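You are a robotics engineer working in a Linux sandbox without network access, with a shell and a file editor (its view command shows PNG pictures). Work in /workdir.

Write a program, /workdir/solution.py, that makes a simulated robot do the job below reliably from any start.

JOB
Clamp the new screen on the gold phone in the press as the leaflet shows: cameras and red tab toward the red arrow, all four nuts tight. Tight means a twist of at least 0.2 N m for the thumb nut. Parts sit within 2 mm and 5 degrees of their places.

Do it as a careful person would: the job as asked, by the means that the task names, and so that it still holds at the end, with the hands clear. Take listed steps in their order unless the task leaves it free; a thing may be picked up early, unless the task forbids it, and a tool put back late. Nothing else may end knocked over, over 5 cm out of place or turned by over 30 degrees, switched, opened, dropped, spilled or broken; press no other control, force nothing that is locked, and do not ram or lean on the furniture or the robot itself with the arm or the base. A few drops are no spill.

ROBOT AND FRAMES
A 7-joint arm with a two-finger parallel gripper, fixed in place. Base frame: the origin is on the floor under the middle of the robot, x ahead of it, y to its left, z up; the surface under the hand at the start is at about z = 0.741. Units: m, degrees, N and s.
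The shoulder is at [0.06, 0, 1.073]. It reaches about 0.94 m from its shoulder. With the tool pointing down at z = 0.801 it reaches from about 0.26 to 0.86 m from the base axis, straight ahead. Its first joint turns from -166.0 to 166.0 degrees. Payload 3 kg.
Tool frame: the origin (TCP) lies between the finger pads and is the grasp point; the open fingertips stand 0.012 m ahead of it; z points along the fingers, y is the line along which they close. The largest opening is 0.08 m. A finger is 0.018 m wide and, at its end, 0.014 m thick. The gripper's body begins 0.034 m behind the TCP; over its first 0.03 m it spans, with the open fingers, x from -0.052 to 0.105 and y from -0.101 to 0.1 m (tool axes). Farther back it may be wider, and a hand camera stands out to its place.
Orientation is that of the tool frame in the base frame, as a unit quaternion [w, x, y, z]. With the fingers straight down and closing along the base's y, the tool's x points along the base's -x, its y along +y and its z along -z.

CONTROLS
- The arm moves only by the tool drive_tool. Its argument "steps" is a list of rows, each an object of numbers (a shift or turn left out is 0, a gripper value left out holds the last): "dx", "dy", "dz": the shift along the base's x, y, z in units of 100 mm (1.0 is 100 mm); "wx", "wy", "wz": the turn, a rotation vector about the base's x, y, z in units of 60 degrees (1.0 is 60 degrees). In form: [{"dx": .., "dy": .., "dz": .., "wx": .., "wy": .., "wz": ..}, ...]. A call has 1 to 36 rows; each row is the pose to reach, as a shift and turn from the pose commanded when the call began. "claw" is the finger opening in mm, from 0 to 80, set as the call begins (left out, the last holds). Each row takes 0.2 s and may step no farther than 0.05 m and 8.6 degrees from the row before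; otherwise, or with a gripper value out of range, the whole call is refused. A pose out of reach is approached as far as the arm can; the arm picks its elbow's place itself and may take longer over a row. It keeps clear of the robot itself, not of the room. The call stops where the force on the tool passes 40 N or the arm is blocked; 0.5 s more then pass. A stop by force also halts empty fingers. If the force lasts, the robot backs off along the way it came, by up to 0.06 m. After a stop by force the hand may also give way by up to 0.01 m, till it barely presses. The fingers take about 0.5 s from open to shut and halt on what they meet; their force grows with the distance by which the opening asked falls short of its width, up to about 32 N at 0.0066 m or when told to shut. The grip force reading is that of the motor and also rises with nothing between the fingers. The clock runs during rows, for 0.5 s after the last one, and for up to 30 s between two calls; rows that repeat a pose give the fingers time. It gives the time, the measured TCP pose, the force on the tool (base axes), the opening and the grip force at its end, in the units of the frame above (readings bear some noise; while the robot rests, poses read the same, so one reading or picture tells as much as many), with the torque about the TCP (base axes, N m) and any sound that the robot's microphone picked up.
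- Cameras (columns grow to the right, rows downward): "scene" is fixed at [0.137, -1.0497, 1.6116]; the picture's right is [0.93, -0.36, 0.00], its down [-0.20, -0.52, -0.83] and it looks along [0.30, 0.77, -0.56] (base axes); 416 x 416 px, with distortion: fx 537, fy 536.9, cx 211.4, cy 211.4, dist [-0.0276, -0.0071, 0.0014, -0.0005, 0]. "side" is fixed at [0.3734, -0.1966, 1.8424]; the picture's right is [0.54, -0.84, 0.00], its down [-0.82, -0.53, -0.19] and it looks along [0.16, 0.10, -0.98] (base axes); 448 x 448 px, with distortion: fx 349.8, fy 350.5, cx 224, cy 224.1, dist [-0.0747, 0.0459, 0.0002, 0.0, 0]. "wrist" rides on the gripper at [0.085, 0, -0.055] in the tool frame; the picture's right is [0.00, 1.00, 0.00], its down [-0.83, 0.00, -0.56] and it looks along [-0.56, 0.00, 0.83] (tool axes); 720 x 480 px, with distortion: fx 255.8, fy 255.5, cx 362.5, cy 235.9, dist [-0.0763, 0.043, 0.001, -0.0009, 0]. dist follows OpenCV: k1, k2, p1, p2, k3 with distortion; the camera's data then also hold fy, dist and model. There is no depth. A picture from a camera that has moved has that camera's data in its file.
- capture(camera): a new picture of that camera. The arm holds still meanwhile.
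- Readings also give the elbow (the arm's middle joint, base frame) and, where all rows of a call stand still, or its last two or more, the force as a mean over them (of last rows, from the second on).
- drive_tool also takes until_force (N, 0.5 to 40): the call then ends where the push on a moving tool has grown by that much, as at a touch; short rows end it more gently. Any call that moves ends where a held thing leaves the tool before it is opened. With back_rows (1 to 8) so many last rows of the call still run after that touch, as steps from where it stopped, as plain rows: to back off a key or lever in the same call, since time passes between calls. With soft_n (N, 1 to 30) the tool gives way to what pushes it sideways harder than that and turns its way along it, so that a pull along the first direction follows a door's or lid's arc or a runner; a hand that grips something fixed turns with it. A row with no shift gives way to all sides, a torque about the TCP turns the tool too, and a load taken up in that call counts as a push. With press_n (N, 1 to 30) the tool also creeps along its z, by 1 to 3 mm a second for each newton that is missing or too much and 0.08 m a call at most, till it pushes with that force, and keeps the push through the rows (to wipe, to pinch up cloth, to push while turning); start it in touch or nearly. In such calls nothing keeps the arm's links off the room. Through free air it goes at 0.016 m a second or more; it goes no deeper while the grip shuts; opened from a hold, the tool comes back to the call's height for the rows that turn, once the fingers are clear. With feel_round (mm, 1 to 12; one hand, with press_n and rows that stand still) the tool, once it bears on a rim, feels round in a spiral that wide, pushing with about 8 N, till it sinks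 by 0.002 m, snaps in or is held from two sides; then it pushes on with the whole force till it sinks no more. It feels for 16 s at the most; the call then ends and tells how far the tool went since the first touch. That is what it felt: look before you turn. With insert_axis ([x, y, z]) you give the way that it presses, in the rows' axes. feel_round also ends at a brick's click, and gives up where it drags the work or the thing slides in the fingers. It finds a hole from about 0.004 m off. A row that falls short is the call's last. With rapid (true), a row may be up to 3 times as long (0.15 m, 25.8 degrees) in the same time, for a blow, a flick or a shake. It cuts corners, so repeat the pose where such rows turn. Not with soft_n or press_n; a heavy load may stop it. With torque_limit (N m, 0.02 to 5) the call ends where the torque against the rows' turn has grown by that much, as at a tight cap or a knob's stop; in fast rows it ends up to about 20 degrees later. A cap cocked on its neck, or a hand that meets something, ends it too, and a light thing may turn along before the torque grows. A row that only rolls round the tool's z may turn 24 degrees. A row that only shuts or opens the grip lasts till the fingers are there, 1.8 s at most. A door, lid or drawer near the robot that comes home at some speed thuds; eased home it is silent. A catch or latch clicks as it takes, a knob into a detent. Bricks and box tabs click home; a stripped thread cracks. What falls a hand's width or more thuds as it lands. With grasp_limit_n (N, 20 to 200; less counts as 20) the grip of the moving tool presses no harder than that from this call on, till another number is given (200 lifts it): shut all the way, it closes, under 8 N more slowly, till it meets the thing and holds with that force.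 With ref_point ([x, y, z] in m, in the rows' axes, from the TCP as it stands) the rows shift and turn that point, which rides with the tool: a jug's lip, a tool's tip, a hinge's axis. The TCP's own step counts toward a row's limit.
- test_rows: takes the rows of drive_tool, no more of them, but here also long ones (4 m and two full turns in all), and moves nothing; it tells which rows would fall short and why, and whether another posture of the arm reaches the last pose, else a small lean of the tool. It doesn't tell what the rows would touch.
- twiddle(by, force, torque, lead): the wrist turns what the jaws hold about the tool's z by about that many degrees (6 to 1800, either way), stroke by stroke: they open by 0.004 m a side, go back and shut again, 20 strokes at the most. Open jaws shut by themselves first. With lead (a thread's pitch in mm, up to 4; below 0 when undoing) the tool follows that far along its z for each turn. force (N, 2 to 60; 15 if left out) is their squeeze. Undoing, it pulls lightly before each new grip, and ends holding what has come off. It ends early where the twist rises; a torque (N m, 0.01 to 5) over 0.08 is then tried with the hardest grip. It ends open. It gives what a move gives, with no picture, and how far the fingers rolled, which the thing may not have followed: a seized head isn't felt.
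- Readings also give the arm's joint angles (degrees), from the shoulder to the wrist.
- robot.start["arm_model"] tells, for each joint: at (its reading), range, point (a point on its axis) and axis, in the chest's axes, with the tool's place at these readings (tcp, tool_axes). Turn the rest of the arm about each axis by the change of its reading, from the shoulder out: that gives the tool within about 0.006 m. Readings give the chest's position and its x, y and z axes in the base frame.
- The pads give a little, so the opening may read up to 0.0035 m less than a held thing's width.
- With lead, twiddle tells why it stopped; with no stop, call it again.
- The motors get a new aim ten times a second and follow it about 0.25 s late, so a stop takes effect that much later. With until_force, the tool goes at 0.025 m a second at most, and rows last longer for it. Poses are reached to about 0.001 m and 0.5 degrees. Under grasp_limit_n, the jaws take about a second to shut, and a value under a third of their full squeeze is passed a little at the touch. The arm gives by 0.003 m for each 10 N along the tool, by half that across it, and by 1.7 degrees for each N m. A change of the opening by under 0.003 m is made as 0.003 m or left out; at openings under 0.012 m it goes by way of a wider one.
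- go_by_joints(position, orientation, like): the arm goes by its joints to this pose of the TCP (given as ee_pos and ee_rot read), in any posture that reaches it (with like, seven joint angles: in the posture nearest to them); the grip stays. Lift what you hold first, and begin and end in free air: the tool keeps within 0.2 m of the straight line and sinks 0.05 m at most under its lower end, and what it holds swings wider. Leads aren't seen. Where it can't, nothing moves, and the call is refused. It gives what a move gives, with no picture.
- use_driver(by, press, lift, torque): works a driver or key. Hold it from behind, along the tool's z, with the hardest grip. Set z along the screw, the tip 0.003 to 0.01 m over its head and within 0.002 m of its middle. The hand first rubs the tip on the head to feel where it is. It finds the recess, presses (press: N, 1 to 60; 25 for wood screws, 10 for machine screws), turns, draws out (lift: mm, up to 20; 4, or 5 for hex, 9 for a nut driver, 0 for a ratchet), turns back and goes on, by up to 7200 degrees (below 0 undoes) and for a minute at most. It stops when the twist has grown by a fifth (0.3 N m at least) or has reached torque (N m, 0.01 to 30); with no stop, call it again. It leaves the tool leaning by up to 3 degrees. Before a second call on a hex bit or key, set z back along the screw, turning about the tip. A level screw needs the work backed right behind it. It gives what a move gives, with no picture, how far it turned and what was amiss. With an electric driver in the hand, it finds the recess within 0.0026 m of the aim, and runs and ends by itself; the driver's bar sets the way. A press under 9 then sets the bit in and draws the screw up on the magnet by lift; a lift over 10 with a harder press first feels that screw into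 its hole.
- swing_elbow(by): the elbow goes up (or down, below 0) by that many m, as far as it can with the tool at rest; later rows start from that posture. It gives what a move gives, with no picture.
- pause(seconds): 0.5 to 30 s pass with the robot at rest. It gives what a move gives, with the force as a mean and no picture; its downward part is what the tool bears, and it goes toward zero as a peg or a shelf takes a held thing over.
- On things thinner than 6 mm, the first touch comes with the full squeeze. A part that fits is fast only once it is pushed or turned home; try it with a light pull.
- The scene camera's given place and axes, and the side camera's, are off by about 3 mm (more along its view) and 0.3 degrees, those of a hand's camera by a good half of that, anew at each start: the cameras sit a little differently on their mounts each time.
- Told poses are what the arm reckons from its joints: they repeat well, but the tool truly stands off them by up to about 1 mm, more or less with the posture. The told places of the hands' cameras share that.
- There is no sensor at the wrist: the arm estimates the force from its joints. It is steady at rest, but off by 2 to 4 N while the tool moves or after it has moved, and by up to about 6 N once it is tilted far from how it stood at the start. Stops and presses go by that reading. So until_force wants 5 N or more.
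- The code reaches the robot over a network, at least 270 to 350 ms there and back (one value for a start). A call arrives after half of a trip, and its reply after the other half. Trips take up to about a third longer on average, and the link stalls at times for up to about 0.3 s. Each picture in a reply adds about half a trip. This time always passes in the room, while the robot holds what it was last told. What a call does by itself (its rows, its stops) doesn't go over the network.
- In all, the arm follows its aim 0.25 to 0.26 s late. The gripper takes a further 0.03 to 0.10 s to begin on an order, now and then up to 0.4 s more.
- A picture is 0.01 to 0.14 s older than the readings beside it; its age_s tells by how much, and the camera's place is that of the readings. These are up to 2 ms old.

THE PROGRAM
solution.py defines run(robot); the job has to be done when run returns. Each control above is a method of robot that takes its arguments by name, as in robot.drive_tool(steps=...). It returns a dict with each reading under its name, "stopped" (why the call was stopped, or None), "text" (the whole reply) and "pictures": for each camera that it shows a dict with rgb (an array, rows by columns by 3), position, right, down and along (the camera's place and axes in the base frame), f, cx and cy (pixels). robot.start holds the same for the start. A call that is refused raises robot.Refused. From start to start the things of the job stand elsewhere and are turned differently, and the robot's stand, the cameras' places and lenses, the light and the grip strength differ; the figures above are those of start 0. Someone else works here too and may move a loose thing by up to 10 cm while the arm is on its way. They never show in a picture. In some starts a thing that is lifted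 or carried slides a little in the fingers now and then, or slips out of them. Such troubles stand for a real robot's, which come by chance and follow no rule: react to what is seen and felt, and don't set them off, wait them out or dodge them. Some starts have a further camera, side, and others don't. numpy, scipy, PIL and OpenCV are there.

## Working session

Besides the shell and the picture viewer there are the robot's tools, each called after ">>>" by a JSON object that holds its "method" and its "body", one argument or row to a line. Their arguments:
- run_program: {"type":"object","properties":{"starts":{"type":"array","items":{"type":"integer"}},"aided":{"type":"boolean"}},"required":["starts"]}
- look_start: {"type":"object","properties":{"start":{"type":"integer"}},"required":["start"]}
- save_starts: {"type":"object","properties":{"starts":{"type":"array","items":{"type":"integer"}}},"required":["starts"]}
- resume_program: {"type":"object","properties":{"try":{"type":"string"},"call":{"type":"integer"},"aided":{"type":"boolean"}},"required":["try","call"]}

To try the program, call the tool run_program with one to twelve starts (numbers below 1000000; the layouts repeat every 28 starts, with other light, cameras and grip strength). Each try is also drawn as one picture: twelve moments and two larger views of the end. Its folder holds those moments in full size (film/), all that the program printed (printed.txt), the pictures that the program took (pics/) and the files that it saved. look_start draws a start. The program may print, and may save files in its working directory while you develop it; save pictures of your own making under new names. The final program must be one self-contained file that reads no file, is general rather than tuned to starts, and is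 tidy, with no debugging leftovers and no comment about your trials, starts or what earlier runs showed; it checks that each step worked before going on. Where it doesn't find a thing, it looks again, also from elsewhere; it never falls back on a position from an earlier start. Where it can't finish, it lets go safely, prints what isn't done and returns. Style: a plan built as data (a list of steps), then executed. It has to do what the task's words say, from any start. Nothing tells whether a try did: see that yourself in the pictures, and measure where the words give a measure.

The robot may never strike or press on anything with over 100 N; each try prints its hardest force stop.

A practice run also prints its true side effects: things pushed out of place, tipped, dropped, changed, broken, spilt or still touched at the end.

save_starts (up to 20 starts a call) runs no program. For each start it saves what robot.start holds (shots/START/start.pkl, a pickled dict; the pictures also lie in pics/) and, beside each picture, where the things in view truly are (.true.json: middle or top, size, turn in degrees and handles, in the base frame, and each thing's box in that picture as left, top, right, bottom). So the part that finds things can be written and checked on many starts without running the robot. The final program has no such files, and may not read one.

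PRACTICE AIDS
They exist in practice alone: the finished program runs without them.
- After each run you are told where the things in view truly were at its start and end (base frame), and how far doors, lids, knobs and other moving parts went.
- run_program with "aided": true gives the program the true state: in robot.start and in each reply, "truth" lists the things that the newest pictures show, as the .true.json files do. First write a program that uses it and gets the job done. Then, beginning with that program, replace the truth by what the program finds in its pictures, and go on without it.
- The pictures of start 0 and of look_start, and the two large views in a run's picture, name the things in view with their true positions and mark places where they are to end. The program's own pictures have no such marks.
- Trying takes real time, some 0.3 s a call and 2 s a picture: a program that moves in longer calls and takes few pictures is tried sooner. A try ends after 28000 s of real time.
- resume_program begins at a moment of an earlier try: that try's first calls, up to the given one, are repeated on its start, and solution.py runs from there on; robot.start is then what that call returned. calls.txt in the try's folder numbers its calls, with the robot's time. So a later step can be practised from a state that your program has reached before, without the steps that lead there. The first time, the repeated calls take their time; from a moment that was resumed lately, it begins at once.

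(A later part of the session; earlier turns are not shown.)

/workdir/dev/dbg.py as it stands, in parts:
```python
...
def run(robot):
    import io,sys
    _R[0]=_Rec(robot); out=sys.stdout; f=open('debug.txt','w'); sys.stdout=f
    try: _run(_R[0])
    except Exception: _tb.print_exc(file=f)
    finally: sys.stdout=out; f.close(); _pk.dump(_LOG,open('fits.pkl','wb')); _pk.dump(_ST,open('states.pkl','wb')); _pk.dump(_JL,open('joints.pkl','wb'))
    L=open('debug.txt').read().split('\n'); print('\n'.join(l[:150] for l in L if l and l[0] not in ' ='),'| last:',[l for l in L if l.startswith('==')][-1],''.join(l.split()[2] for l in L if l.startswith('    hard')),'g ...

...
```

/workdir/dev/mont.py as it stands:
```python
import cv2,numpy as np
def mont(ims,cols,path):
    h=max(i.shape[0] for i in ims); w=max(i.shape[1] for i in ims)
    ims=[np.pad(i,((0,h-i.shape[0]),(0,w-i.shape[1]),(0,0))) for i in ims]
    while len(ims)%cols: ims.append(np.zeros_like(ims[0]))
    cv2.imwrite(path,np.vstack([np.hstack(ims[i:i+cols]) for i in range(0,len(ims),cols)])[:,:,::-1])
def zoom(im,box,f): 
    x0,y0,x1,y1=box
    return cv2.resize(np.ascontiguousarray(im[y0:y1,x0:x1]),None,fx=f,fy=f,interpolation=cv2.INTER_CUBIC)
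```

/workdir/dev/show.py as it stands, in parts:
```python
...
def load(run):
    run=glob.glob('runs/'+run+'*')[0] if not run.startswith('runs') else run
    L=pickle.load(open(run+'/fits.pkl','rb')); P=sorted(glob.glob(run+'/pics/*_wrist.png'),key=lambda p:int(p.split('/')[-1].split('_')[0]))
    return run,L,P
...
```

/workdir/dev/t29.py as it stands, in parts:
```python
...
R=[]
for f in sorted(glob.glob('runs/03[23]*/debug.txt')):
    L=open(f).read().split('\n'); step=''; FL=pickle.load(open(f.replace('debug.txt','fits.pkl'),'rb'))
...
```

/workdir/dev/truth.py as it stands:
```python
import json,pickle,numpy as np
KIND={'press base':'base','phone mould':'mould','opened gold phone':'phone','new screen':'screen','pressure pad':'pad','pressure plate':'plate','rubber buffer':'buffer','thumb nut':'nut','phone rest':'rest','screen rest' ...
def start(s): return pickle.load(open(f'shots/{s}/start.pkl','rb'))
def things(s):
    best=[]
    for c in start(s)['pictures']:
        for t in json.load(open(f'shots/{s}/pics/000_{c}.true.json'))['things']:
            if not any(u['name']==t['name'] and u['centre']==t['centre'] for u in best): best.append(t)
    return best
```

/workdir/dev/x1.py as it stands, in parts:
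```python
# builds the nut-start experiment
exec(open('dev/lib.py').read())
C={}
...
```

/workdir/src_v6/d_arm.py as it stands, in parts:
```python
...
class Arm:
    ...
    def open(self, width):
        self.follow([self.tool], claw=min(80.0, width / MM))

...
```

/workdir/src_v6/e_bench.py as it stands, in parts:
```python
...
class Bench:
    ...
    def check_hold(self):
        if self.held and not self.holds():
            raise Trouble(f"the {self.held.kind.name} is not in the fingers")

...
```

>>> {"method": "run_program", "body": {
  "starts": [143,145,148,150,152,154,155,156,157,158]
}}

```text
start 143: the program ran to its end; ended at 1511 s after 740 calls; force stops 0; side effects: none; picture: runs/041_start143/film.png
truly, at the start (base frame, m): press base middle [0.673, 0.065, 0.78], turned -90.0 degrees; phone mould middle [0.717, 0.28, 0.755], turned -92.0 degrees; opened gold phone middle [0.48, 0.292, 0.76], turned -115.0 degrees; new screen middle [0.595, 0.274, 0.757], turned -90.0 degrees; pressure pad middle [0.587, -0.195, 0.747], turned -67.0 degrees; pressure plate middle [0.716, -0.171, 0.755], turned -89.0 degrees; rubber buffer middle [0.766, 0.069, 0.75], turned 55.0 degrees; rubber buffer middle [0.569, 0.037, 0.75], turned 1.0 degrees; rubber buffer middle [0.454, -0.08, 0.748], turned -113.0 degrees; rubber buffer middle [0.486, 0.17, 0.75], turned 66.0 degrees; thumb nut middle [0.418, -0.203, 0.747], turned -42.0 degrees; thumb nut middle [0.504, 0.004, 0.749], turned -173.0 degrees; thumb nut middle [0.567, 0.135, 0.749], turned 162.0 degrees; thumb nut middle [0.597, -0.07, 0.749], turned -168.0 degrees; phone rest middle [0.48, 0.292, 0.749], turned -115.0 degrees; screen rest middle [0.595, 0.274, 0.749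], turned -90.0 degrees
truly, at the end (base frame, m): press base middle [0.673, 0.065, 0.78], turned -89.0 degrees; phone mould middle [0.673, 0.065, 0.77], turned -89.0 degrees; opened gold phone middle [0.674, 0.064, 0.77], turned -89.0 degrees; new screen middle [0.673, 0.065, 0.776], turned -89.0 degrees; pressure pad middle [0.673, 0.064, 0.782], turned -89.0 degrees; pressure plate middle [0.673, 0.065, 0.8], turned -89.0 degrees; rubber buffer middle [0.717, 0.121, 0.803], turned 96.0 degrees; rubber buffer middle [0.629, 0.008, 0.803], turned 43.0 degrees; rubber buffer middle [0.718, 0.01, 0.803], turned -99.0 degrees; rubber buffer middle [0.628, 0.12, 0.803], turned 63.0 degrees; thumb nut middle [0.627, 0.12, 0.819], turned 90.0 degrees; thumb nut middle [0.717, 0.121, 0.819], turned -96.0 degrees; thumb nut middle [0.629, 0.008, 0.819], turned 179.0 degrees; thumb nut middle [0.719, 0.009, 0.819], turned -101.0 degrees; leaflet middle [0.892, 0.065, 0.873], turned -90.0 degrees; screen rest middle [0.595, 0.274, 0.749], turned -90.0 degrees
The screen is clamped on the phone, and all four nuts are tight. | last: == #738 t1508 cpu81 take the hand away 000000010101111111111111 grip 33.9

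start 145: the program ran to its end; ended at 1448 s after 726 calls; force stops 0; side effects: none; picture: runs/041_start145/film.png
truly, at the start (base frame, m): press base middle [0.669, 0.11, 0.78], turned 180.0 degrees; phone mould middle [0.728, 0.326, 0.755], turned -71.0 degrees; opened gold phone middle [0.518, 0.221, 0.76], turned -87.0 degrees; new screen middle [0.62, 0.311, 0.757], turned -89.0 degrees; pressure pad middle [0.497, -0.152, 0.747], turned -108.0 degrees; pressure plate middle [0.701, -0.158, 0.755], turned -94.0 degrees; rubber buffer middle [0.536, 0.072, 0.75], turned -149.0 degrees; rubber buffer middle [0.703, -0.053, 0.75], turned -169.0 degrees; rubber buffer middle [0.609, -0.086, 0.75], turned -14.0 degrees; rubber buffer middle [0.476, 0.011, 0.75], turned -121.0 degrees; thumb nut middle [0.569, -0.003, 0.749], turned 59.0 degrees; thumb nut middle [0.451, 0.115, 0.747], turned 149.0 degrees; thumb nut middle [0.694, 0.0, 0.749], turned -154.0 degrees; thumb nut middle [0.738, -0.31, 0.749], turned 68.0 degrees; screen rest middle [0.62, 0.311, 0.749], turned -89.0 degrees
truly, at the end (base frame, m): press base middle [0.669, 0.111, 0.78], turned 180.0 degrees; phone mould middle [0.668, 0.111, 0.77], turned 180.0 degrees; opened gold phone middle [0.669, 0.111, 0.77], turned 180.0 degrees; new screen middle [0.668, 0.111, 0.776], turned 180.0 degrees; pressure pad middle [0.668, 0.11, 0.782], turned -180.0 degrees; pressure plate middle [0.668, 0.11, 0.8], turned 180.0 degrees; rubber buffer middle [0.724, 0.065, 0.803], turned -122.0 degrees; rubber buffer middle [0.612, 0.156, 0.803], turned -169.0 degrees; rubber buffer middle [0.724, 0.155, 0.803], turned 2.0 degrees; rubber buffer middle [0.612, 0.066, 0.803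], turned -140.0 degrees; thumb nut middle [0.612, 0.066, 0.819], turned 148.0 degrees; thumb nut middle [0.725, 0.155, 0.819], turned -123.0 degrees; thumb nut middle [0.613, 0.156, 0.819], turned -112.0 degrees; thumb nut middle [0.724, 0.065, 0.819], turned -171.0 degrees; phone rest middle [0.518, 0.221, 0.749], turned -87.0 degrees; screen rest middle [0.62, 0.311, 0.749], turned -89.0 degrees
The screen is clamped on the phone, and all four nuts are tight. | last: == #724 t1445 cpu76 take the hand away 110001000111111111111111 grip 43.8

start 148: the program ran to its end; ended at 1620 s after 816 calls; force stops 0; side effects: none; picture: runs/041_start148/film.png
truly, at the start (base frame, m): press base middle [0.699, 0.187, 0.78], turned 139.0 degrees; phone mould middle [0.77, 0.443, 0.755], turned 74.0 degrees; opened gold phone middle [0.546, 0.394, 0.76], turned -109.0 degrees; new screen middle [0.647, 0.388, 0.757], turned -90.0 degrees; pressure pad middle [0.592, -0.032, 0.747], turned 1.0 degrees; pressure plate middle [0.763, -0.049, 0.755], turned -92.0 degrees; rubber buffer middle [0.532, 0.281, 0.75], turned 69.0 degrees; rubber buffer middle [0.488, 0.275, 0.748], turned -51.0 degrees; rubber buffer middle [0.42, 0.14, 0.748], turned 74.0 degrees; rubber buffer middle [0.492, 0.032, 0.748], turned -54.0 degrees; thumb nut middle [0.646, -0.146, 0.749], turned 0.0 degrees; thumb nut middle [0.491, -0.056, 0.747], turned 121.0 degrees; thumb nut middle [0.602, -0.223, 0.747], turned -110.0 degrees; thumb nut middle [0.568, -0.15, 0.749], turned 19.0 degrees; phone rest middle [0.546, 0.394, 0.749], turned -109.0 degrees; screen rest middle [0.647, 0.388, 0.749], turned -90.0 degrees
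truly, at the end (base frame, m): press base middle [0.698, 0.186, 0.78], turned 141.0 degrees; phone mould middle [0.698, 0.186, 0.77], turned 141.0 degrees; opened gold phone middle [0.699, 0.186, 0.77], turned 141.0 degrees; new screen middle [0.699, 0.186, 0.776], turned 141.0 degrees; pressure pad middle [0.699, 0.186, 0.782], turned 140.0 degrees; pressure plate middle [0.698, 0.186, 0.8], turned -39.0 degrees; rubber buffer middle [0.683, 0.256, 0.803], turned 53.0 degrees; rubber buffer middle [0.712, 0.115, 0.803], turned -33.0 degrees; rubber buffer middle [0.626, 0.186, 0.803], turned 72.0 degrees; rubber buffer middle [0.77, 0.186, 0.804], turned -40.0 degrees; thumb nut middle [0.713, 0.116, 0.819], turned 56.0 degrees; thumb nut middle [0.626, 0.186, 0.819], turned 141.0 degrees; thumb nut middle [0.77, 0.185, 0.819], turned 140.0 degrees; thumb nut middle [0.683, 0.256, 0.819], turned -172.0 degrees; screen rest middle [0.647, 0.388, 0.749], turned -90.0 degrees; phone rest middle [0.546, 0.394, 0.749], turned -109.0 degrees
Trouble with the step 'slide the plate onto the four posts': the plate is not where it was.
The screen is clamped on the phone, and all four nuts are tight. | last: == #814 t1616 cpu110 take the hand away 0000000011011011111111111111 grip 43.8

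start 150: the program ran to its end; ended at 1799 s after 902 calls; force stops 0; side effects: none; picture: runs/041_start150/film.png
truly, at the start (base frame, m): press base middle [0.723, 0.165, 0.78], turned -90.0 degrees; phone mould middle [0.766, 0.423, 0.755], turned 97.0 degrees; opened gold phone middle [0.58, 0.388, 0.76], turned -87.0 degrees; new screen middle [0.676, 0.375, 0.757], turned -93.0 degrees; pressure pad middle [0.686, -0.207, 0.747], turned 154.0 degrees; pressure plate middle [0.738, -0.041, 0.755], turned -20.0 degrees; rubber buffer middle [0.452, 0.326, 0.748], turned -92.0 degrees; rubber buffer middle [0.81, 0.286, 0.75], turned 86.0 degrees; rubber buffer middle [0.743, 0.291, 0.75], turned -170.0 degrees; rubber buffer middle [0.382, -0.07, 0.748], turned 85.0 degrees; thumb nut middle [0.443, 0.104, 0.747], turned 22.0 degrees; thumb nut middle [0.534, 0.273, 0.749], turned -132.0 degrees; thumb nut middle [0.873, -0.069, 0.747], turned -158.0 degrees; thumb nut middle [0.541, 0.014, 0.749], turned 149.0 degrees; phone rest middle [0.58, 0.388, 0.749], turned -87.0 degrees; screen rest middle [0.676, 0.375, 0.749], turned -93.0 degrees
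truly, at the end (base frame, m): press base middle [0.723, 0.164, 0.78], turned -90.0 degrees; phone mould middle [0.723, 0.164, 0.77], turned 90.0 degrees; opened gold phone middle [0.723, 0.164, 0.77], turned -90.0 degrees; new screen middle [0.723, 0.164, 0.776], turned -90.0 degrees; pressure pad middle [0.723, 0.164, 0.782], turned -89.0 degrees; pressure plate middle [0.723, 0.164, 0.8], turned 90.0 degrees; rubber buffer middle [0.678, 0.22, 0.803], turned -117.0 degrees; rubber buffer middle [0.767, 0.22, 0.803], turned 139.0 degrees; rubber buffer middle [0.678, 0.108, 0.803], turned -29.0 degrees; rubber buffer middle [0.768, 0.108, 0.803], turned 113.0 degrees; thumb nut middle [0.768, 0.108, 0.819], turned 75.0 degrees; thumb nut middle [0.678, 0.22, 0.819], turned -51.0 degrees; thumb nut middle [0.678, 0.108, 0.819], turned -57.0 degrees; thumb nut middle [0.768, 0.22, 0.819], turned 47.0 degrees; leaflet middle [0.948, 0.192, 0.873], turned -89.0 degrees; screen rest middle [0.676, 0.375, 0.749], turned -93.0 degrees
Trouble with the step 'set the mould on the two pins': the arm was stopped (stopped in row 4: the held thing left the tool; the commanded pose is now 
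Trouble with the step 'screw a nut onto post 2': the arm was stopped (stopped in row 4: the held thing left the tool; the commanded pose is now the me
Tug missed
The screen is clamped on the phone, and all four nuts are tight. | last: == #900 t1796 cpu95 take the hand away 0001110011001111011111111111 grip 22.7

start 152: the program ran to its end; ended at 1588 s after 760 calls; force stops 0; side effects: none; picture: runs/041_start152/film.png
truly, at the start (base frame, m): press base middle [0.504, 0.556, 0.78], turned -6.0 degrees; phone mould middle [0.368, 0.795, 0.755], turned -31.0 degrees; opened gold phone middle [0.24, 0.613, 0.76], turned -30.0 degrees; new screen middle [0.27, 0.737, 0.757], turned -43.0 degrees; pressure pad middle [0.636, 0.351, 0.747], turned -52.0 degrees; pressure plate middle [0.82, 0.464, 0.755], turned -168.0 degrees; rubber buffer middle [0.362, 0.648, 0.75], turned 164.0 degrees; rubber buffer middle [0.426, 0.312, 0.748], turned 146.0 degrees; rubber buffer middle [0.416, 0.676, 0.75], turned 163.0 degrees; rubber buffer middle [0.384, 0.336, 0.748], turned -38.0 degrees; thumb nut middle [0.334, 0.503, 0.749], turned -44.0 degrees; thumb nut middle [0.513, 0.32, 0.749], turned -74.0 degrees; thumb nut middle [0.379, 0.411, 0.747], turned -130.0 degrees; thumb nut middle [0.764, 0.288, 0.747], turned -145.0 degrees; phone rest middle [0.24, 0.613, 0.749], turned -30.0 degrees
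truly, at the end (base frame, m): press base middle [0.504, 0.557, 0.78], turned -6.0 degrees; phone mould middle [0.504, 0.557, 0.77], turned -6.0 degrees; opened gold phone middle [0.503, 0.556, 0.77], turned -6.0 degrees; new screen middle [0.504, 0.556, 0.776], turned -6.0 degrees; pressure pad middle [0.503, 0.557, 0.782], turned -6.0 degrees; pressure plate middle [0.504, 0.557, 0.8], turned 174.0 degrees; rubber buffer middle [0.563, 0.596, 0.803], turned 120.0 degrees; rubber buffer middle [0.452, 0.607, 0.803], turned 157.0 degrees; rubber buffer middle [0.555, 0.507, 0.803], turned 160.0 degrees; rubber buffer middle [0.443, 0.518, 0.803], turned -42.0 degrees; thumb nut middle [0.555, 0.507, 0.819], turned 6.0 degrees; thumb nut middle [0.443, 0.518, 0.819], turned 62.0 degrees; thumb nut middle [0.564, 0.596, 0.819], turned -86.0 degrees; thumb nut middle [0.452, 0.607, 0.819], turned -64.0 degrees; leaflet middle [0.64, 0.777, 0.873], turned -45.0 degrees; phone rest middle [0.24, 0.613, 0.749], turned -30.0 degrees
Tug missed
Trouble with the step 'screw a nut onto post 3': the arm was stopped (stopped in row 4: the held thing left the tool; the commanded pose is now the me
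The screen is clamped on the phone, and all four nuts are tight. | last: == #758 t1585 cpu117 take the hand away 00100110111111111111 grip 26.7

start 154: the program ran to its end; ended at 1829 s after 865 calls; force stops 0; side effects: none; picture: runs/041_start154/film.png
truly, at the start (base frame, m): press base middle [0.502, 0.632, 0.78], turned -49.0 degrees; phone mould middle [0.354, 0.796, 0.755], turned -42.0 degrees; opened gold phone middle [0.186, 0.682, 0.76], turned -43.0 degrees; new screen middle [0.234, 0.761, 0.757], turned -53.0 degrees; pressure pad middle [0.541, 0.334, 0.747], turned 40.0 degrees; pressure plate middle [0.646, 0.469, 0.755], turned -48.0 degrees; rubber buffer middle [0.286, 0.669, 0.75], turned -62.0 degrees; rubber buffer middle [0.377, 0.6, 0.75], turned -56.0 degrees; rubber buffer middle [0.321, 0.559, 0.75], turned 122.0 degrees; rubber buffer middle [0.376, 0.261, 0.748], turned -178.0 degrees; thumb nut middle [0.365, 0.512, 0.749], turned -124.0 degrees; thumb nut middle [0.484, 0.387, 0.749], turned -54.0 degrees; thumb nut middle [0.396, 0.373, 0.747], turned 72.0 degrees; thumb nut middle [0.25, 0.601, 0.749], turned -112.0 degrees; phone rest middle [0.186, 0.682, 0.749], turned -43.0 degrees
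truly, at the end (base frame, m): press base middle [0.49, 0.603, 0.78], turned -50.0 degrees; phone mould middle [0.49, 0.604, 0.77], turned -50.0 degrees; opened gold phone middle [0.49, 0.604, 0.77], turned -50.0 degrees; new screen middle [0.49, 0.604, 0.776], turned -51.0 degrees; pressure pad middle [0.491, 0.604, 0.782], turned 130.0 degrees; pressure plate middle [0.49, 0.604, 0.8], turned -50.0 degrees; rubber buffer middle [0.42, 0.618, 0.803], turned -87.0 degrees; rubber buffer middle [0.49, 0.675, 0.803], turned -61.0 degrees; rubber buffer middle [0.491, 0.532, 0.803], turned 63.0 degrees; rubber buffer middle [0.561, 0.589, 0.803], turned -172.0 degrees; thumb nut middle [0.491, 0.531, 0.819], turned 5.0 degrees; thumb nut middle [0.489, 0.675, 0.819], turned 13.0 degrees; thumb nut middle [0.42, 0.618, 0.819], turned 174.0 degrees; thumb nut middle [0.561, 0.589, 0.819], turned -80.0 degrees; leaflet middle [0.608, 0.804, 0.873], turned -45.0 degrees; screen rest middle [0.234, 0.761, 0.749], turned -53.0 degrees
The screen is clamped on the phone, and all four nuts are tight. | last: == #863 t1825 cpu125 take the hand away 0000010000010111111111111111 grip 25.0

start 155: the program ran to its end; ended at 1688 s after 807 calls; force stops 0; side effects: none; picture: runs/041_start155/film.png
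truly, at the start (base frame, m): press base middle [0.504, 0.598, 0.78], turned -45.0 degrees; phone mould middle [0.33, 0.822, 0.755], turned 121.0 degrees; opened gold phone middle [0.29, 0.573, 0.76], turned -36.0 degrees; new screen middle [0.288, 0.709, 0.757], turned -54.0 degrees; pressure pad middle [0.548, 0.269, 0.747], turned 150.0 degrees; pressure plate middle [0.7, 0.432, 0.755], turned -135.0 degrees; rubber buffer middle [0.395, 0.418, 0.75], turned 55.0 degrees; rubber buffer middle [0.509, 0.453, 0.75], turned -18.0 degrees; rubber buffer middle [0.446, 0.755, 0.75], turned 87.0 degrees; rubber buffer middle [0.547, 0.158, 0.748], turned -176.0 degrees; thumb nut middle [0.756, 0.265, 0.747], turned 155.0 degrees; thumb nut middle [0.546, 0.393, 0.749], turned -40.0 degrees; thumb nut middle [0.239, 0.494, 0.747], turned -16.0 degrees; thumb nut middle [0.603, 0.503, 0.749], turned 42.0 degrees; phone rest middle [0.29, 0.573, 0.749], turned -36.0 degrees; screen rest middle [0.288, 0.709, 0.749], turned -54.0 degrees
truly, at the end (base frame, m): press base middle [0.505, 0.58, 0.78], turned -45.0 degrees; phone mould middle [0.505, 0.58, 0.77], turned -45.0 degrees; opened gold phone middle [0.505, 0.581, 0.77], turned -45.0 degrees; new screen middle [0.505, 0.58, 0.776], turned -45.0 degrees; pressure pad middle [0.506, 0.581, 0.782], turned 135.0 degrees; pressure plate middle [0.505, 0.581, 0.8], turned -45.0 degrees; rubber buffer middle [0.576, 0.573, 0.803], turned 53.0 degrees; rubber buffer middle [0.512, 0.508, 0.803], turned 17.0 degrees; rubber buffer middle [0.497, 0.651, 0.803], turned 75.0 degrees; rubber buffer middle [0.434, 0.588, 0.803], turned -141.0 degrees; thumb nut middle [0.576, 0.573, 0.819], turned -118.0 degrees; thumb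 nut middle [0.433, 0.588, 0.819], turned 78.0 degrees; thumb nut middle [0.497, 0.652, 0.819], turned 24.0 degrees; thumb nut middle [0.513, 0.509, 0.819], turned 104.0 degrees; leaflet middle [0.642, 0.763, 0.873], turned -45.0 degrees; phone rest middle [0.29, 0.573, 0.749], turned -36.0 degrees
Tug missed
Trouble with the step 'screw a nut onto post 1': the nut does not sit right in the fingers.
Trouble with the step 'screw a nut onto post 2': the arm was stopped (stopped in row 4: the held thing left the tool; the commanded pose is now the me
The screen is clamped on the phone, and all four nuts are tight. | last: == #805 t1684 cpu158 take the hand away 00001100111111111111 grip 21.9

start 156: the program ran to its end; ended at 1912 s after 955 calls; force stops 0; side effects: none; picture: runs/041_start156/film.png
truly, at the start (base frame, m): press base middle [0.595, 0.583, 0.78], turned -35.0 degrees; phone mould middle [0.469, 0.75, 0.755], turned -28.0 degrees; opened gold phone middle [0.295, 0.631, 0.76], turned -28.0 degrees; new screen middle [0.356, 0.711, 0.757], turned -39.0 degrees; pressure pad middle [0.648, 0.35, 0.747], turned -45.0 degrees; pressure plate middle [0.763, 0.456, 0.755], turned -36.0 degrees; rubber buffer middle [0.481, 0.531, 0.75], turned 180.0 degrees; rubber buffer middle [0.55, 0.319, 0.75], turned -42.0 degrees; rubber buffer middle [0.749, 0.31, 0.75], turned -70.0 degrees; rubber buffer middle [0.574, 0.457, 0.75], turned -40.0 degrees; thumb nut middle [0.458, 0.487, 0.749], turned -161.0 degrees; thumb nut middle [0.636, 0.271, 0.749], turned -108.0 degrees; thumb nut middle [0.713, 0.241, 0.749], turned -177.0 degrees; thumb nut middle [0.509, 0.276, 0.747], turned -125.0 degrees
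truly, at the end (base frame, m): press base middle [0.572, 0.561, 0.78], turned -36.0 degrees; phone mould middle [0.572, 0.561, 0.77], turned -36.0 degrees; opened gold phone middle [0.572, 0.561, 0.77], turned -36.0 degrees; new screen middle [0.572, 0.561, 0.776], turned -36.0 degrees; pressure pad middle [0.572, 0.561, 0.782], turned -36.0 degrees; pressure plate middle [0.572, 0.561, 0.8], turned -36.0 degrees; rubber buffer middle [0.552, 0.63, 0.803], turned -175.0 degrees; rubber buffer middle [0.643, 0.565, 0.803], turned -62.0 degrees; rubber buffer middle [0.5, 0.557, 0.803], turned -47.0 degrees; rubber buffer middle [0.591, 0.492, 0.803], turned -69.0 degrees; thumb nut middle [0.591, 0.491, 0.819], turned 59.0 degrees; thumb nut middle [0.552, 0.63, 0.819], turned 93.0 degrees; thumb nut middle [0.643, 0.565, 0.819], turned -143.0 degrees; thumb nut middle [0.5, 0.557, 0.819], turned 17.0 degrees; leaflet middle [0.747, 0.738, 0.873], turned -45.0 degrees; screen rest middle [0.356, 0.711, 0.749], turned -39.0 degrees
Trouble with the step 'slide the plate onto the four posts': the arm was stopped (stopped in row 3: the held thing left the tool; the commanded pose i
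Trouble with the step 'slide the plate onto the four posts': the plate is not where it was.
The screen is clamped on the phone, and all four nuts are tight. | last: == #953 t1909 cpu193 take the hand away 000000000111111111111111 grip 44.8

start 157: the program ran to its end; ended at 1807 s after 869 calls; force stops 0; side effects: none; picture: runs/041_start157/film.png
truly, at the start (base frame, m): press base middle [0.539, -0.409, 0.78], turned 45.0 degrees; phone mould middle [0.845, -0.284, 0.755], turned -166.0 degrees; opened gold phone middle [0.511, -0.192, 0.759], turned -109.0 degrees; new screen middle [0.645, -0.247, 0.757], turned -140.0 degrees; pressure pad middle [0.356, -0.634, 0.747], turned 32.0 degrees; pressure plate middle [0.418, -0.768, 0.755], turned 38.0 degrees; rubber buffer middle [0.263, -0.432, 0.748], turned 2.0 degrees; rubber buffer middle [0.605, -0.151, 0.75], turned -135.0 degrees; rubber buffer middle [0.475, -0.305, 0.75], turned 8.0 degrees; rubber buffer middle [0.36, -0.532, 0.75], turned -99.0 degrees; thumb nut middle [0.323, -0.481, 0.749], turned 48.0 degrees; thumb nut middle [0.365, -0.401, 0.749], turned -64.0 degrees; thumb nut middle [0.448, -0.526, 0.749], turned 10.0 degrees; thumb nut middle [0.256, -0.507, 0.749], turned -4.0 degrees; phone rest middle [0.511, -0.192, 0.748], turned -108.0 degrees; screen rest middle [0.645, -0.247, 0.749], turned -140.0 degrees
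truly, at the end (base frame, m): press base middle [0.537, -0.409, 0.78], turned 46.0 degrees; phone mould middle [0.537, -0.409, 0.77], turned -134.0 degrees; opened gold phone middle [0.537, -0.409, 0.77], turned 46.0 degrees; new screen middle [0.537, -0.409, 0.776], turned 46.0 degrees; pressure pad middle [0.536, -0.409, 0.782], turned 46.0 degrees; pressure plate middle [0.536, -0.409, 0.8], turned 46.0 degrees; rubber buffer middle [0.543, -0.338, 0.803], turned 7.0 degrees; rubber buffer middle [0.53, -0.48, 0.803], turned -179.0 degrees; rubber buffer middle [0.608, -0.4, 0.803], turned 81.0 degrees; rubber buffer middle [0.466, -0.418, 0.803], turned -91.0 degrees; thumb nut middle [0.543, -0.337, 0.819], turned 154.0 degrees; thumb nut middle [0.465, -0.418, 0.819], turned 32.0 degrees; thumb nut middle [0.608, -0.4, 0.819], turned 27.0 degrees; thumb nut middle [0.53, -0.48, 0.819], turned 117.0 degrees; screen rest middle [0.645, -0.247, 0.749], turned -140.0 degrees; leaflet middle [0.705, -0.618, 0.873], turned -135.0 degrees
Trouble with the step 'screw a nut onto post 2': the arm was stopped (stopped in row 4: the held thing left the tool; the commanded pose is now the me
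The screen is clamped on the phone, and all four nuts are tight. | last: == #867 t1804 cpu135 take the hand away 00000000010011011111111011111111 grip 22.8

start 158: the program ran to its end; ended at 1625 s after 786 calls; force stops 0; side effects: none; picture: runs/041_start158/film.png
truly, at the start (base frame, m): press base middle [0.696, 0.042, 0.78], turned 3.0 degrees; phone mould middle [0.467, 0.136, 0.754], turned 0.0 degrees; opened gold phone middle [0.548, 0.285, 0.76], turned -102.0 degrees; new screen middle [0.645, 0.281, 0.757], turned -88.0 degrees; pressure pad middle [0.528, -0.095, 0.747], turned 66.0 degrees; pressure plate middle [0.754, -0.167, 0.755], turned -94.0 degrees; rubber buffer middle [0.753, 0.247, 0.75], turned -163.0 degrees; rubber buffer middle [0.706, 0.269, 0.75], turned -37.0 degrees; rubber buffer middle [0.534, -0.29, 0.75], turned 7.0 degrees; rubber buffer middle [0.72, 0.152, 0.75], turned 94.0 degrees; thumb nut middle [0.624, -0.151, 0.749], turned -31.0 degrees; thumb nut middle [0.765, -0.281, 0.749], turned -103.0 degrees; thumb nut middle [0.51, 0.015, 0.749], turned -140.0 degrees; thumb nut middle [0.597, -0.32, 0.749], turned -35.0 degrees; phone rest middle [0.548, 0.285, 0.749], turned -102.0 degrees; screen rest middle [0.645, 0.281, 0.749], turned -88.0 degrees
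truly, at the end (base frame, m): press base middle [0.696, 0.042, 0.78], turned 3.0 degrees; phone mould middle [0.696, 0.041, 0.77], turned 3.0 degrees; opened gold phone middle [0.696, 0.041, 0.77], turned 3.0 degrees; new screen middle [0.696, 0.041, 0.776], turned 3.0 degrees; pressure pad middle [0.695, 0.041, 0.782], turned 3.0 degrees; pressure plate middle [0.696, 0.042, 0.8], turned -177.0 degrees; rubber buffer middle [0.637, 0.083, 0.803], turned -173.0 degrees; rubber buffer middle [0.642, -0.006, 0.804], turned -12.0 degrees; rubber buffer middle [0.749, 0.089, 0.803], turned 48.0 degrees; rubber buffer middle [0.754, 0.0, 0.803], turned 48.0 degrees; thumb nut middle [0.642, -0.006, 0.819], turned -167.0 degrees; thumb nut middle [0.749, 0.09, 0.819], turned -92.0 degrees; thumb nut middle [0.754, 0.0, 0.819], turned -34.0 degrees; thumb nut middle [0.638, 0.084, 0.819], turned 38.0 degrees; leaflet middle [0.936, 0.092, 0.873], turned -91.0 degrees; screen rest middle [0.645, 0.281, 0.749], turned -88.0 degrees
The screen is clamped on the phone, and all four nuts are tight. | last: == #784 t1621 cpu102 take the hand away 110011011101111111111111 grip 34.9
```

```bash
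cd /workdir; cp -r src src_v6; cat > dev/t30.py <<'E'
exec(open('dev/lib.py').read()); import re
for f in sorted(glob.glob('runs/029*/debug.txt')+glob.glob('runs/03[23]*/debug.txt')+glob.glob('runs/04[1-9]*/debug.txt')):
    L=open(f).read().split('\n'); J={j[0]:j for j in pickle.load(open(f.replace('debug.txt','joints.pkl'),'rb'))}
    if not J: continue
    took=None; ev=[]
    for i,l in enumerate(L):
        if l.startswith('    took'): took=l.split()[1]
        if 'left the tool' in l and l.startswith('      #'):
            n=int(l.split()[0][1:]); ev.append((took,n,[(round(J[k][3][2]*1e3),round(J[k][5]*1e3,1),round(J[k][6])) for k in range(n-4,n+1) if k in J]))
        if 'not in the fingers' in l: ev.append((took,'gone'))
    print(f[5:17],'grip',max(j[6] for j in J.values()),*ev)
E
python3 dev/t30.py | cut -c1-330
```

```text
029_start113 grip 38.6
029_start114 grip 31.7
029_start115 grip 30.7 ('nut', 311, [(756, 41.2, 0), (756, 26.5, 18), (782, 26.5, 18), (782, 26.3, 29), (853, 0.0, 24)]) ('nut', 343, [(755, 26.2, 18), (780, 26.2, 18), (780, 25.9, 29), (853, 25.9, 28), (854, 0.0, 23)])
029_start116 grip 21.9 ('mould', 64, [(794, 72.5, 0), (794, 72.5, 0), (764, 72.5, 0), (764, 57.7, 21), (789, 0.0, 2)]) ('nut', 506, [(846, 26.3, 22), (841, 26.3, 21), (834, 25.5, 21), (852, 0.0, 15)])
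029_start117 grip 42.6
029_start118 grip 34.7
029_start119 grip 40.8
029_start120 grip 40.0 ('nut', 'gone')
029_start125 grip 24.7
029_start126 grip 35.6 ('buffer', 43, [(755, 32.3, 0), (755, 16.0, 16), (780, 15.6, 19), (806, 15.6, 20), (806, 0.0, 27)])
032_start124 grip 22.9
032_start128 grip 33.8 ('pad', 'gone')
032_start130 grip 33.6 ('buffer', 'gone')
032_start131 grip 42.7
032_start133 grip 24.7
032_start135 grip 29.6
032_start136 grip 41.6 ('nut', 409, [(786, 41.2, 0), (756, 41.2, 0), (756, 25.5, 17), (781, 25.5, 18), (778, 6.1, 0)])
032_start137 grip 40.7
032_start138 grip 34.8 ('buffer', 'gone')
032_start139 grip 39.8 ('nut', 320, [(756, 41.3, 0), (756, 26.5, 18), (781, 26.5, 18), (781, 26.1, 38), (836, 0.0, 30)]) ('nut', 369, [(754, 25.4, 18), (780, 25.4, 18), (780, 25.4, 38), (852, 25.4, 39), (853, 0.0, 30)])
033_start140 grip 29.7
033_start141 grip 27.0 ('nut', 421, [(757, 41.3, 0), (757, 26.2, 18), (782, 25.9, 17), (782, 25.8, 25), (833, 0.0, 20)])
033_start142 grip 23.8 ('nut', 286, [(757, 40.5, 0), (757, 26.0, 18), (782, 26.0, 18), (781, 26.0, 23), (845, 0.0, 18)])
033_start144 grip 23.8 ('screen', 'gone')
033_start146 grip 26.8 ('buffer', 'gone')
033_start147 grip 31.7
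033_start149 grip 25.7
033_start151 grip 42.0
033_start153 grip 32.8
033_start163 grip 37.0
041_start143 grip 33.9
041_start145 grip 43.8
041_start148 grip 43.8
041_start150 grip 22.7 ('buffer', 57, [(798, 19.1, 0), (796, 19.1, 0), (766, 19.1, 0), (766, 4.7, 22), (791, 0.0, 18)]) ('nut', 360, [(756, 25.9, 22), (780, 25.9, 22), (781, 25.9, 22), (852, 25.9, 22), (852, 0.0, 16)])
041_start152 grip 26.7 ('nut', 400, [(787, 40.6, 0), (786, 40.6, 0), (755, 40.6, 0), (756, 25.4, 18), (780, 0.0, 10)])
041_start154 grip 25.0
041_start155 grip 21.9 ('nut', 387, [(788, 41.4, 0), (787, 41.4, 0), (756, 41.4, 0), (756, 26.4, 21), (782, 0.0, 11)])
041_start156 grip 44.8 ('plate', 248, [(790, 29.1, 0), (761, 29.1, 0), (761, 16.0, 44), (786, 16.0, 45), (829, 0.0, 32)])
041_start157 grip 22.8 ('nut', 314, [(788, 41.4, 0), (788, 41.4, 0), (757, 41.4, 0), (757, 26.6, 22), (782, 0.0, 11)])
041_start158 grip 34.9
```

```bash
cd /workdir && for r in 155 150 152; do echo "--- $r"; grep -B5 -A9 "Tug missed" runs/041_start$r/debug.txt | cut -c1-120; done; grep -h "swing_elbow" runs/041*/debug.txt | wc -l; python3 - <<'E'
import pickle,glob,numpy as np
for f in sorted(glob.glob('runs/041*/joints.pkl')):
    J=np.array([j[4] for j in pickle.load(open(f,'rb'))]); print(f[5:17],J.min(0).round(),J.max(0).round())
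E
```

```text
--- 155
      #288 p74 measure_held 1.00 n53 d[-0.0, -0.0, -0.0] r[-0.0, 0.0, 0.0]
      #288 p74 measure_base 0.93 n199 d[0.7, 0.3, 0.1] r[-0.0, -0.0, -0.0]
      #290 drive_tool t539 z833.6 F[-0.6, 0.0, 0.1] op25.3 | stopped in row 8: the force on the tool changed by as much 
      offset 0.5 over 0.3 turn 0.5
      offset 0.5 over 0.3 turn 0.5
Tug missed
      #298 p75 measure_held 0.38 n19 d[0.4, 0.8, 1.7] r[-0.1, -5.1, -0.0]
Trouble with the step 'screw a nut onto post 1': the nut does not sit right in the fingers.
      #299 swing_elbow t565 z853.2 F[-0.3, -0.3, -1.7] op25.3 |   0 None [7.7, -144.2]
      #302 drive_tool t574 z754.9 F[-1.1, -0.7, -0.3] op25.3 | stopped in row 12: the force on the tool changed by as mu
    laid [758.1, 266.1, 738.2] y65.3 t1.0
      #310 p77 measure_base 0.90 n933 d[0.0, 0.3, 0.3] r[0.1, -0.0, -0.0]
    base [505.1, 580.7, 741.1] y-45.1 t0.0 short -0.8
    parts []
== #322 t606 cpu113 screw a nut onto post 1
--- 150
      #455 p106 measure_held 1.00 n53 d[0.0, 0.0, 0.0] r[-0.0, -0.2, -0.0]
      #455 p106 measure_base 0.92 n292 d[0.1, 0.1, 0.4] r[-0.1, 0.1, 0.0]
      #457 drive_tool t867 z831.8 F[1.0, -1.5, 0.9] op25.6 | stopped in row 6: the force on the tool changed by as much 
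      offset 0.1 over 0.7 turn 0.6
      offset 0.1 over 0.7 turn 0.6
Tug missed
      #465 p107 measure_held 1.00 n52 d[0.7, 0.1, -2.0] r[0.2, 4.4, -0.0]
      #465 p107 measure_base 0.95 n298 d[0.0, 0.1, 0.6] r[-0.1, 0.1, -0.0]
      #467 p108 measure_held 1.00 n52 d[-0.1, -0.0, 0.0] r[0.0, 0.2, 0.0]
      #467 p108 measure_held 1.00 n52 d[-0.0, -0.0, -0.0] r[0.0, 0.2, 0.0]
      #467 p108 measure_base 0.91 n288 d[-0.0, -0.1, -0.4] r[-0.1, 0.1, -0.0]
      #469 drive_tool t896 z833.5 F[2.0, -0.1, 1.6] op25.2 | stopped in row 7: the force on the tool changed by as much 
      offset 0.7 over 0.5 turn 0.2
      offset 0.7 over 0.5 turn 0.2
      #472 drive_tool t909 z833.6 F[1.2, -0.2, -2.3] op25.2 | stopped in row 8: the force on the tool changed by as much
--- 152
      #340 p82 measure_held 1.00 n53 d[-0.0, -0.1, 0.0] r[0.0, -0.2, 0.0]
      #340 p82 measure_base 0.97 n291 d[0.2, -0.1, 0.2] r[0.0, 0.0, 0.0]
      #342 drive_tool t658 z832.5 F[0.1, 1.5, 1.6] op26.1 | stopped in row 6: the force on the tool changed by as much a
      offset 0.7 over 0.3 turn 0.3
      offset 0.7 over 0.3 turn 0.3
Tug missed
      #350 p83 measure_held 0.91 n48 d[4.4, -0.1, 1.8] r[-0.0, 0.1, -0.0]
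      #350 p83 measure_base 0.97 n302 d[0.1, 0.2, 0.2] r[0.1, 0.0, 0.0]
      #352 p84 measure_held 1.00 n53 d[0.5, 0.0, -0.3] r[-0.0, -0.4, 0.0]
      #352 p84 measure_held 0.98 n52 d[0.1, 0.0, -0.0] r[-0.0, -0.1, 0.0]
      #352 p84 measure_base 0.96 n308 d[-0.2, 0.0, 0.4] r[0.1, 0.0, 0.0]
      #354 drive_tool t688 z831.1 F[-1.2, 1.2, 1.6] op26.1 | stopped in row 6: the force on the tool changed by as much 
      offset 0.5 over 0.8 turn 0.2
      offset 0.5 over 0.8 turn 0.2
      #357 drive_tool t700 z829.8 F[-3.6, -2.1, 2.0] op25.4 | stopped in row 7: the force on the tool changed by as much
44
041_start143 [ -43.  -27.  -38.   70.  -34.    1. -139.] [ 40.  61.  26. 165.  27.  69.  99.]
041_start145 [ -39.  -28.  -35.   70.  -28.    0. -135.] [ 56.  64.  30. 165.  28.  68. 102.]
041_start148 [ -23.  -28.  -45.   48.  -26.  -14. -133.] [ 64.  77.  32. 168.  35.  75.  97.]
041_start150 [ -25.  -30.  -33.   52.  -34.   -3. -137.] [ 37.  73.  36. 169.  31.  78.  99.]
041_start152 [   6.  -28.  -33.   48.  -42.  -14. -136.] [ 86.  79.  56. 156.  26.  83. 103.]
041_start154 [  24.  -27.  -29.   50.  -30.    0. -140.] [ 83.  72.  32. 162.  22.  86.  87.]
041_start155 [  -2.  -27.  -21.   46.  -32.   -9. -144.] [ 75.  76.  33. 156.  19.  86.  90.]
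041_start156 [ -16.  -31.  -16.   45.  -34.  -22. -134.] [ 66.  76.  40. 156.  22.  88. 102.]
041_start157 [ -83.  -28.  -35.   48.  -25.    0. -160.] [  0.  77.  41. 162. 131.  70.  99.]
041_start158 [ -28.  -28.  -32.   65.  -34.    0. -173.] [ 39.  64.  34. 164.  31.  71. 100.]
```

```bash
cd /workdir && python3 - <<'E'
import pickle,glob,numpy as np
for r in ('157','158'):
    J=pickle.load(open('runs/041_start%s/joints.pkl'%r,'rb'))
    for i,j in enumerate(J):
        if j[4][6]<-150 or abs(j[4][4])>60: print(r,j[0],j[1],round(j[2]),np.round(j[3],3),np.round(j[4]))
print([a['range'] for a in pickle.load(open('shots/0/start.pkl','rb'))['arm_model']['joints']] if 0 else pickle.load(open('shots/0/start.pkl','rb'))['arm_model'])
E
grep "^==" runs/041_start157/debug.txt | sed -n 12,21p; python3 dev/show.py 041_start155 p75f
```

```text
157 137 drive_tool 254 [ 0.366 -0.264  0.892] [-67.  -6.  33. 159.  75.  13. -95.]
157 138 drive_tool 256 [ 0.367 -0.263  0.786] [ -59.   20.   23.  143.  125.    5. -153.]
157 139 drive_tool 260 [ 0.368 -0.264  0.765] [ -54.   24.   16.  141.  131.    7. -160.]
157 140 drive_tool 261 [ 0.367 -0.263  0.765] [ -54.   23.   16.  141.  131.    7. -160.]
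157 141 drive_tool 263 [ 0.367 -0.263  0.814] [ -63.   14.   28.  148.  112.    4. -138.]
158 63 drive_tool 125 [0.697 0.043 0.849] [ -27.   38.   34.  106.  -29.   45. -161.]
158 64 drive_tool 126 [0.696 0.044 0.846] [ -28.   38.   34.  106.  -29.   44. -161.]
158 66 drive_tool 129 [0.696 0.042 0.802] [ -26.   43.   31.  105.  -32.   40. -160.]
158 68 drive_tool 131 [0.697 0.043 0.795] [ -25.   44.   31.  104.  -32.   40. -159.]
158 69 drive_tool 134 [0.697 0.042 0.776] [ -24.   46.   29.  104.  -34.   38. -158.]
158 71 drive_tool 136 [0.697 0.042 0.776] [ -24.   46.   29.  104.  -34.   38. -158.]
158 72 drive_tool 138 [0.696 0.043 0.825] [ -26.   41.   32.  106.  -31.   42. -160.]
158 74 drive_tool 141 [0.696 0.042 0.85 ] [ -28.   38.   34.  106.  -29.   44. -161.]
158 75 swing_elbow 142 [0.696 0.043 0.85 ] [  -7.   33.   12.  108.   -9.   40. -173.]
158 86 drive_tool 164 [0.697 0.043 0.851] [  -6.   30.   10.  114.  -11.   28. -172.]
158 87 drive_tool 166 [0.697 0.044 0.848] [  -7.   31.   10.  114.  -11.   28. -172.]
158 89 drive_tool 168 [0.696 0.044 0.812] [  -6.   35.    9.  112.  -13.   26. -170.]
158 91 drive_tool 170 [0.696 0.042 0.807] [  -6.   36.    9.  113.  -13.   24. -170.]
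158 92 drive_tool 173 [0.697 0.043 0.789] [  -6.   38.    9.  112.  -14.   23. -170.]
158 94 drive_tool 175 [0.697 0.043 0.789] [  -6.   38.    9.  112.  -14.   23. -170.]
158 95 drive_tool 177 [0.696 0.044 0.839] [  -7.   32.   11.  114.  -13.   27. -171.]
158 97 drive_tool 179 [0.696 0.044 0.85 ] [  -8.   31.   12.  114.  -12.   29. -171.]
{'at': [0.71, -24.1, 0.05, 151.54, 0.02, 52.52, 0.72], 'range': [[-164.0, 164.0], [-99.0, 99.0], [-164.0, 164.0], [6.0, 174.0], [-164.0, 164.0], [-33.0, 179.0], [-209.0, 119.0]], 'point': [[0.06, 0.0, 0.0], [0.06, 0.0, 0.0], [-0.069, -0.0016, 0.2885], [0.0063, -0.0006, 0.3221], [0.3613, 0.004, 0.1542], [0.3613, 0.004, 0.1542], [0.4494, 0.0052, 0.0473]], 'axis': [[0.0, 0.0, 1.0], [-0.0124, 0.9999, 0.0], [-0.4083, -0.0051, 0.9129], [-0.0132, 0.9999, -0.0004], [0.7939, 0.0102, -0.6079], [-0.013, 0.9999, -0.0001], [0.0007, -0.0001, -1.0]], 'slides': [False, False, False, False, False, False, False], 'tcp': [0.4495, 0.0051, -0.0527], 'tool_axes': [[-1.0, -0.0004, -0.0007], [-0.0004, 1.0, -0.0001], [0.0007, -0.0001, -1.0]]}
== #162 t297 cpu44 put a buffer on post 1
== #187 t353 cpu63 put a buffer on post 2
== #209 t397 cpu73 put a buffer on post 3
== #230 t435 cpu79 put a buffer on post 4
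== #252 t482 cpu85 screw a nut onto post 1
== #303 t609 cpu94 screw a nut onto post 2
== #332 t659 cpu105 screw a nut onto post 2
== #384 t788 cpu111 screw a nut onto post 3
== #434 t903 cpu116 screw a nut onto post 4
== #486 t1022 cpu120 tighten the four nuts crosswise
```

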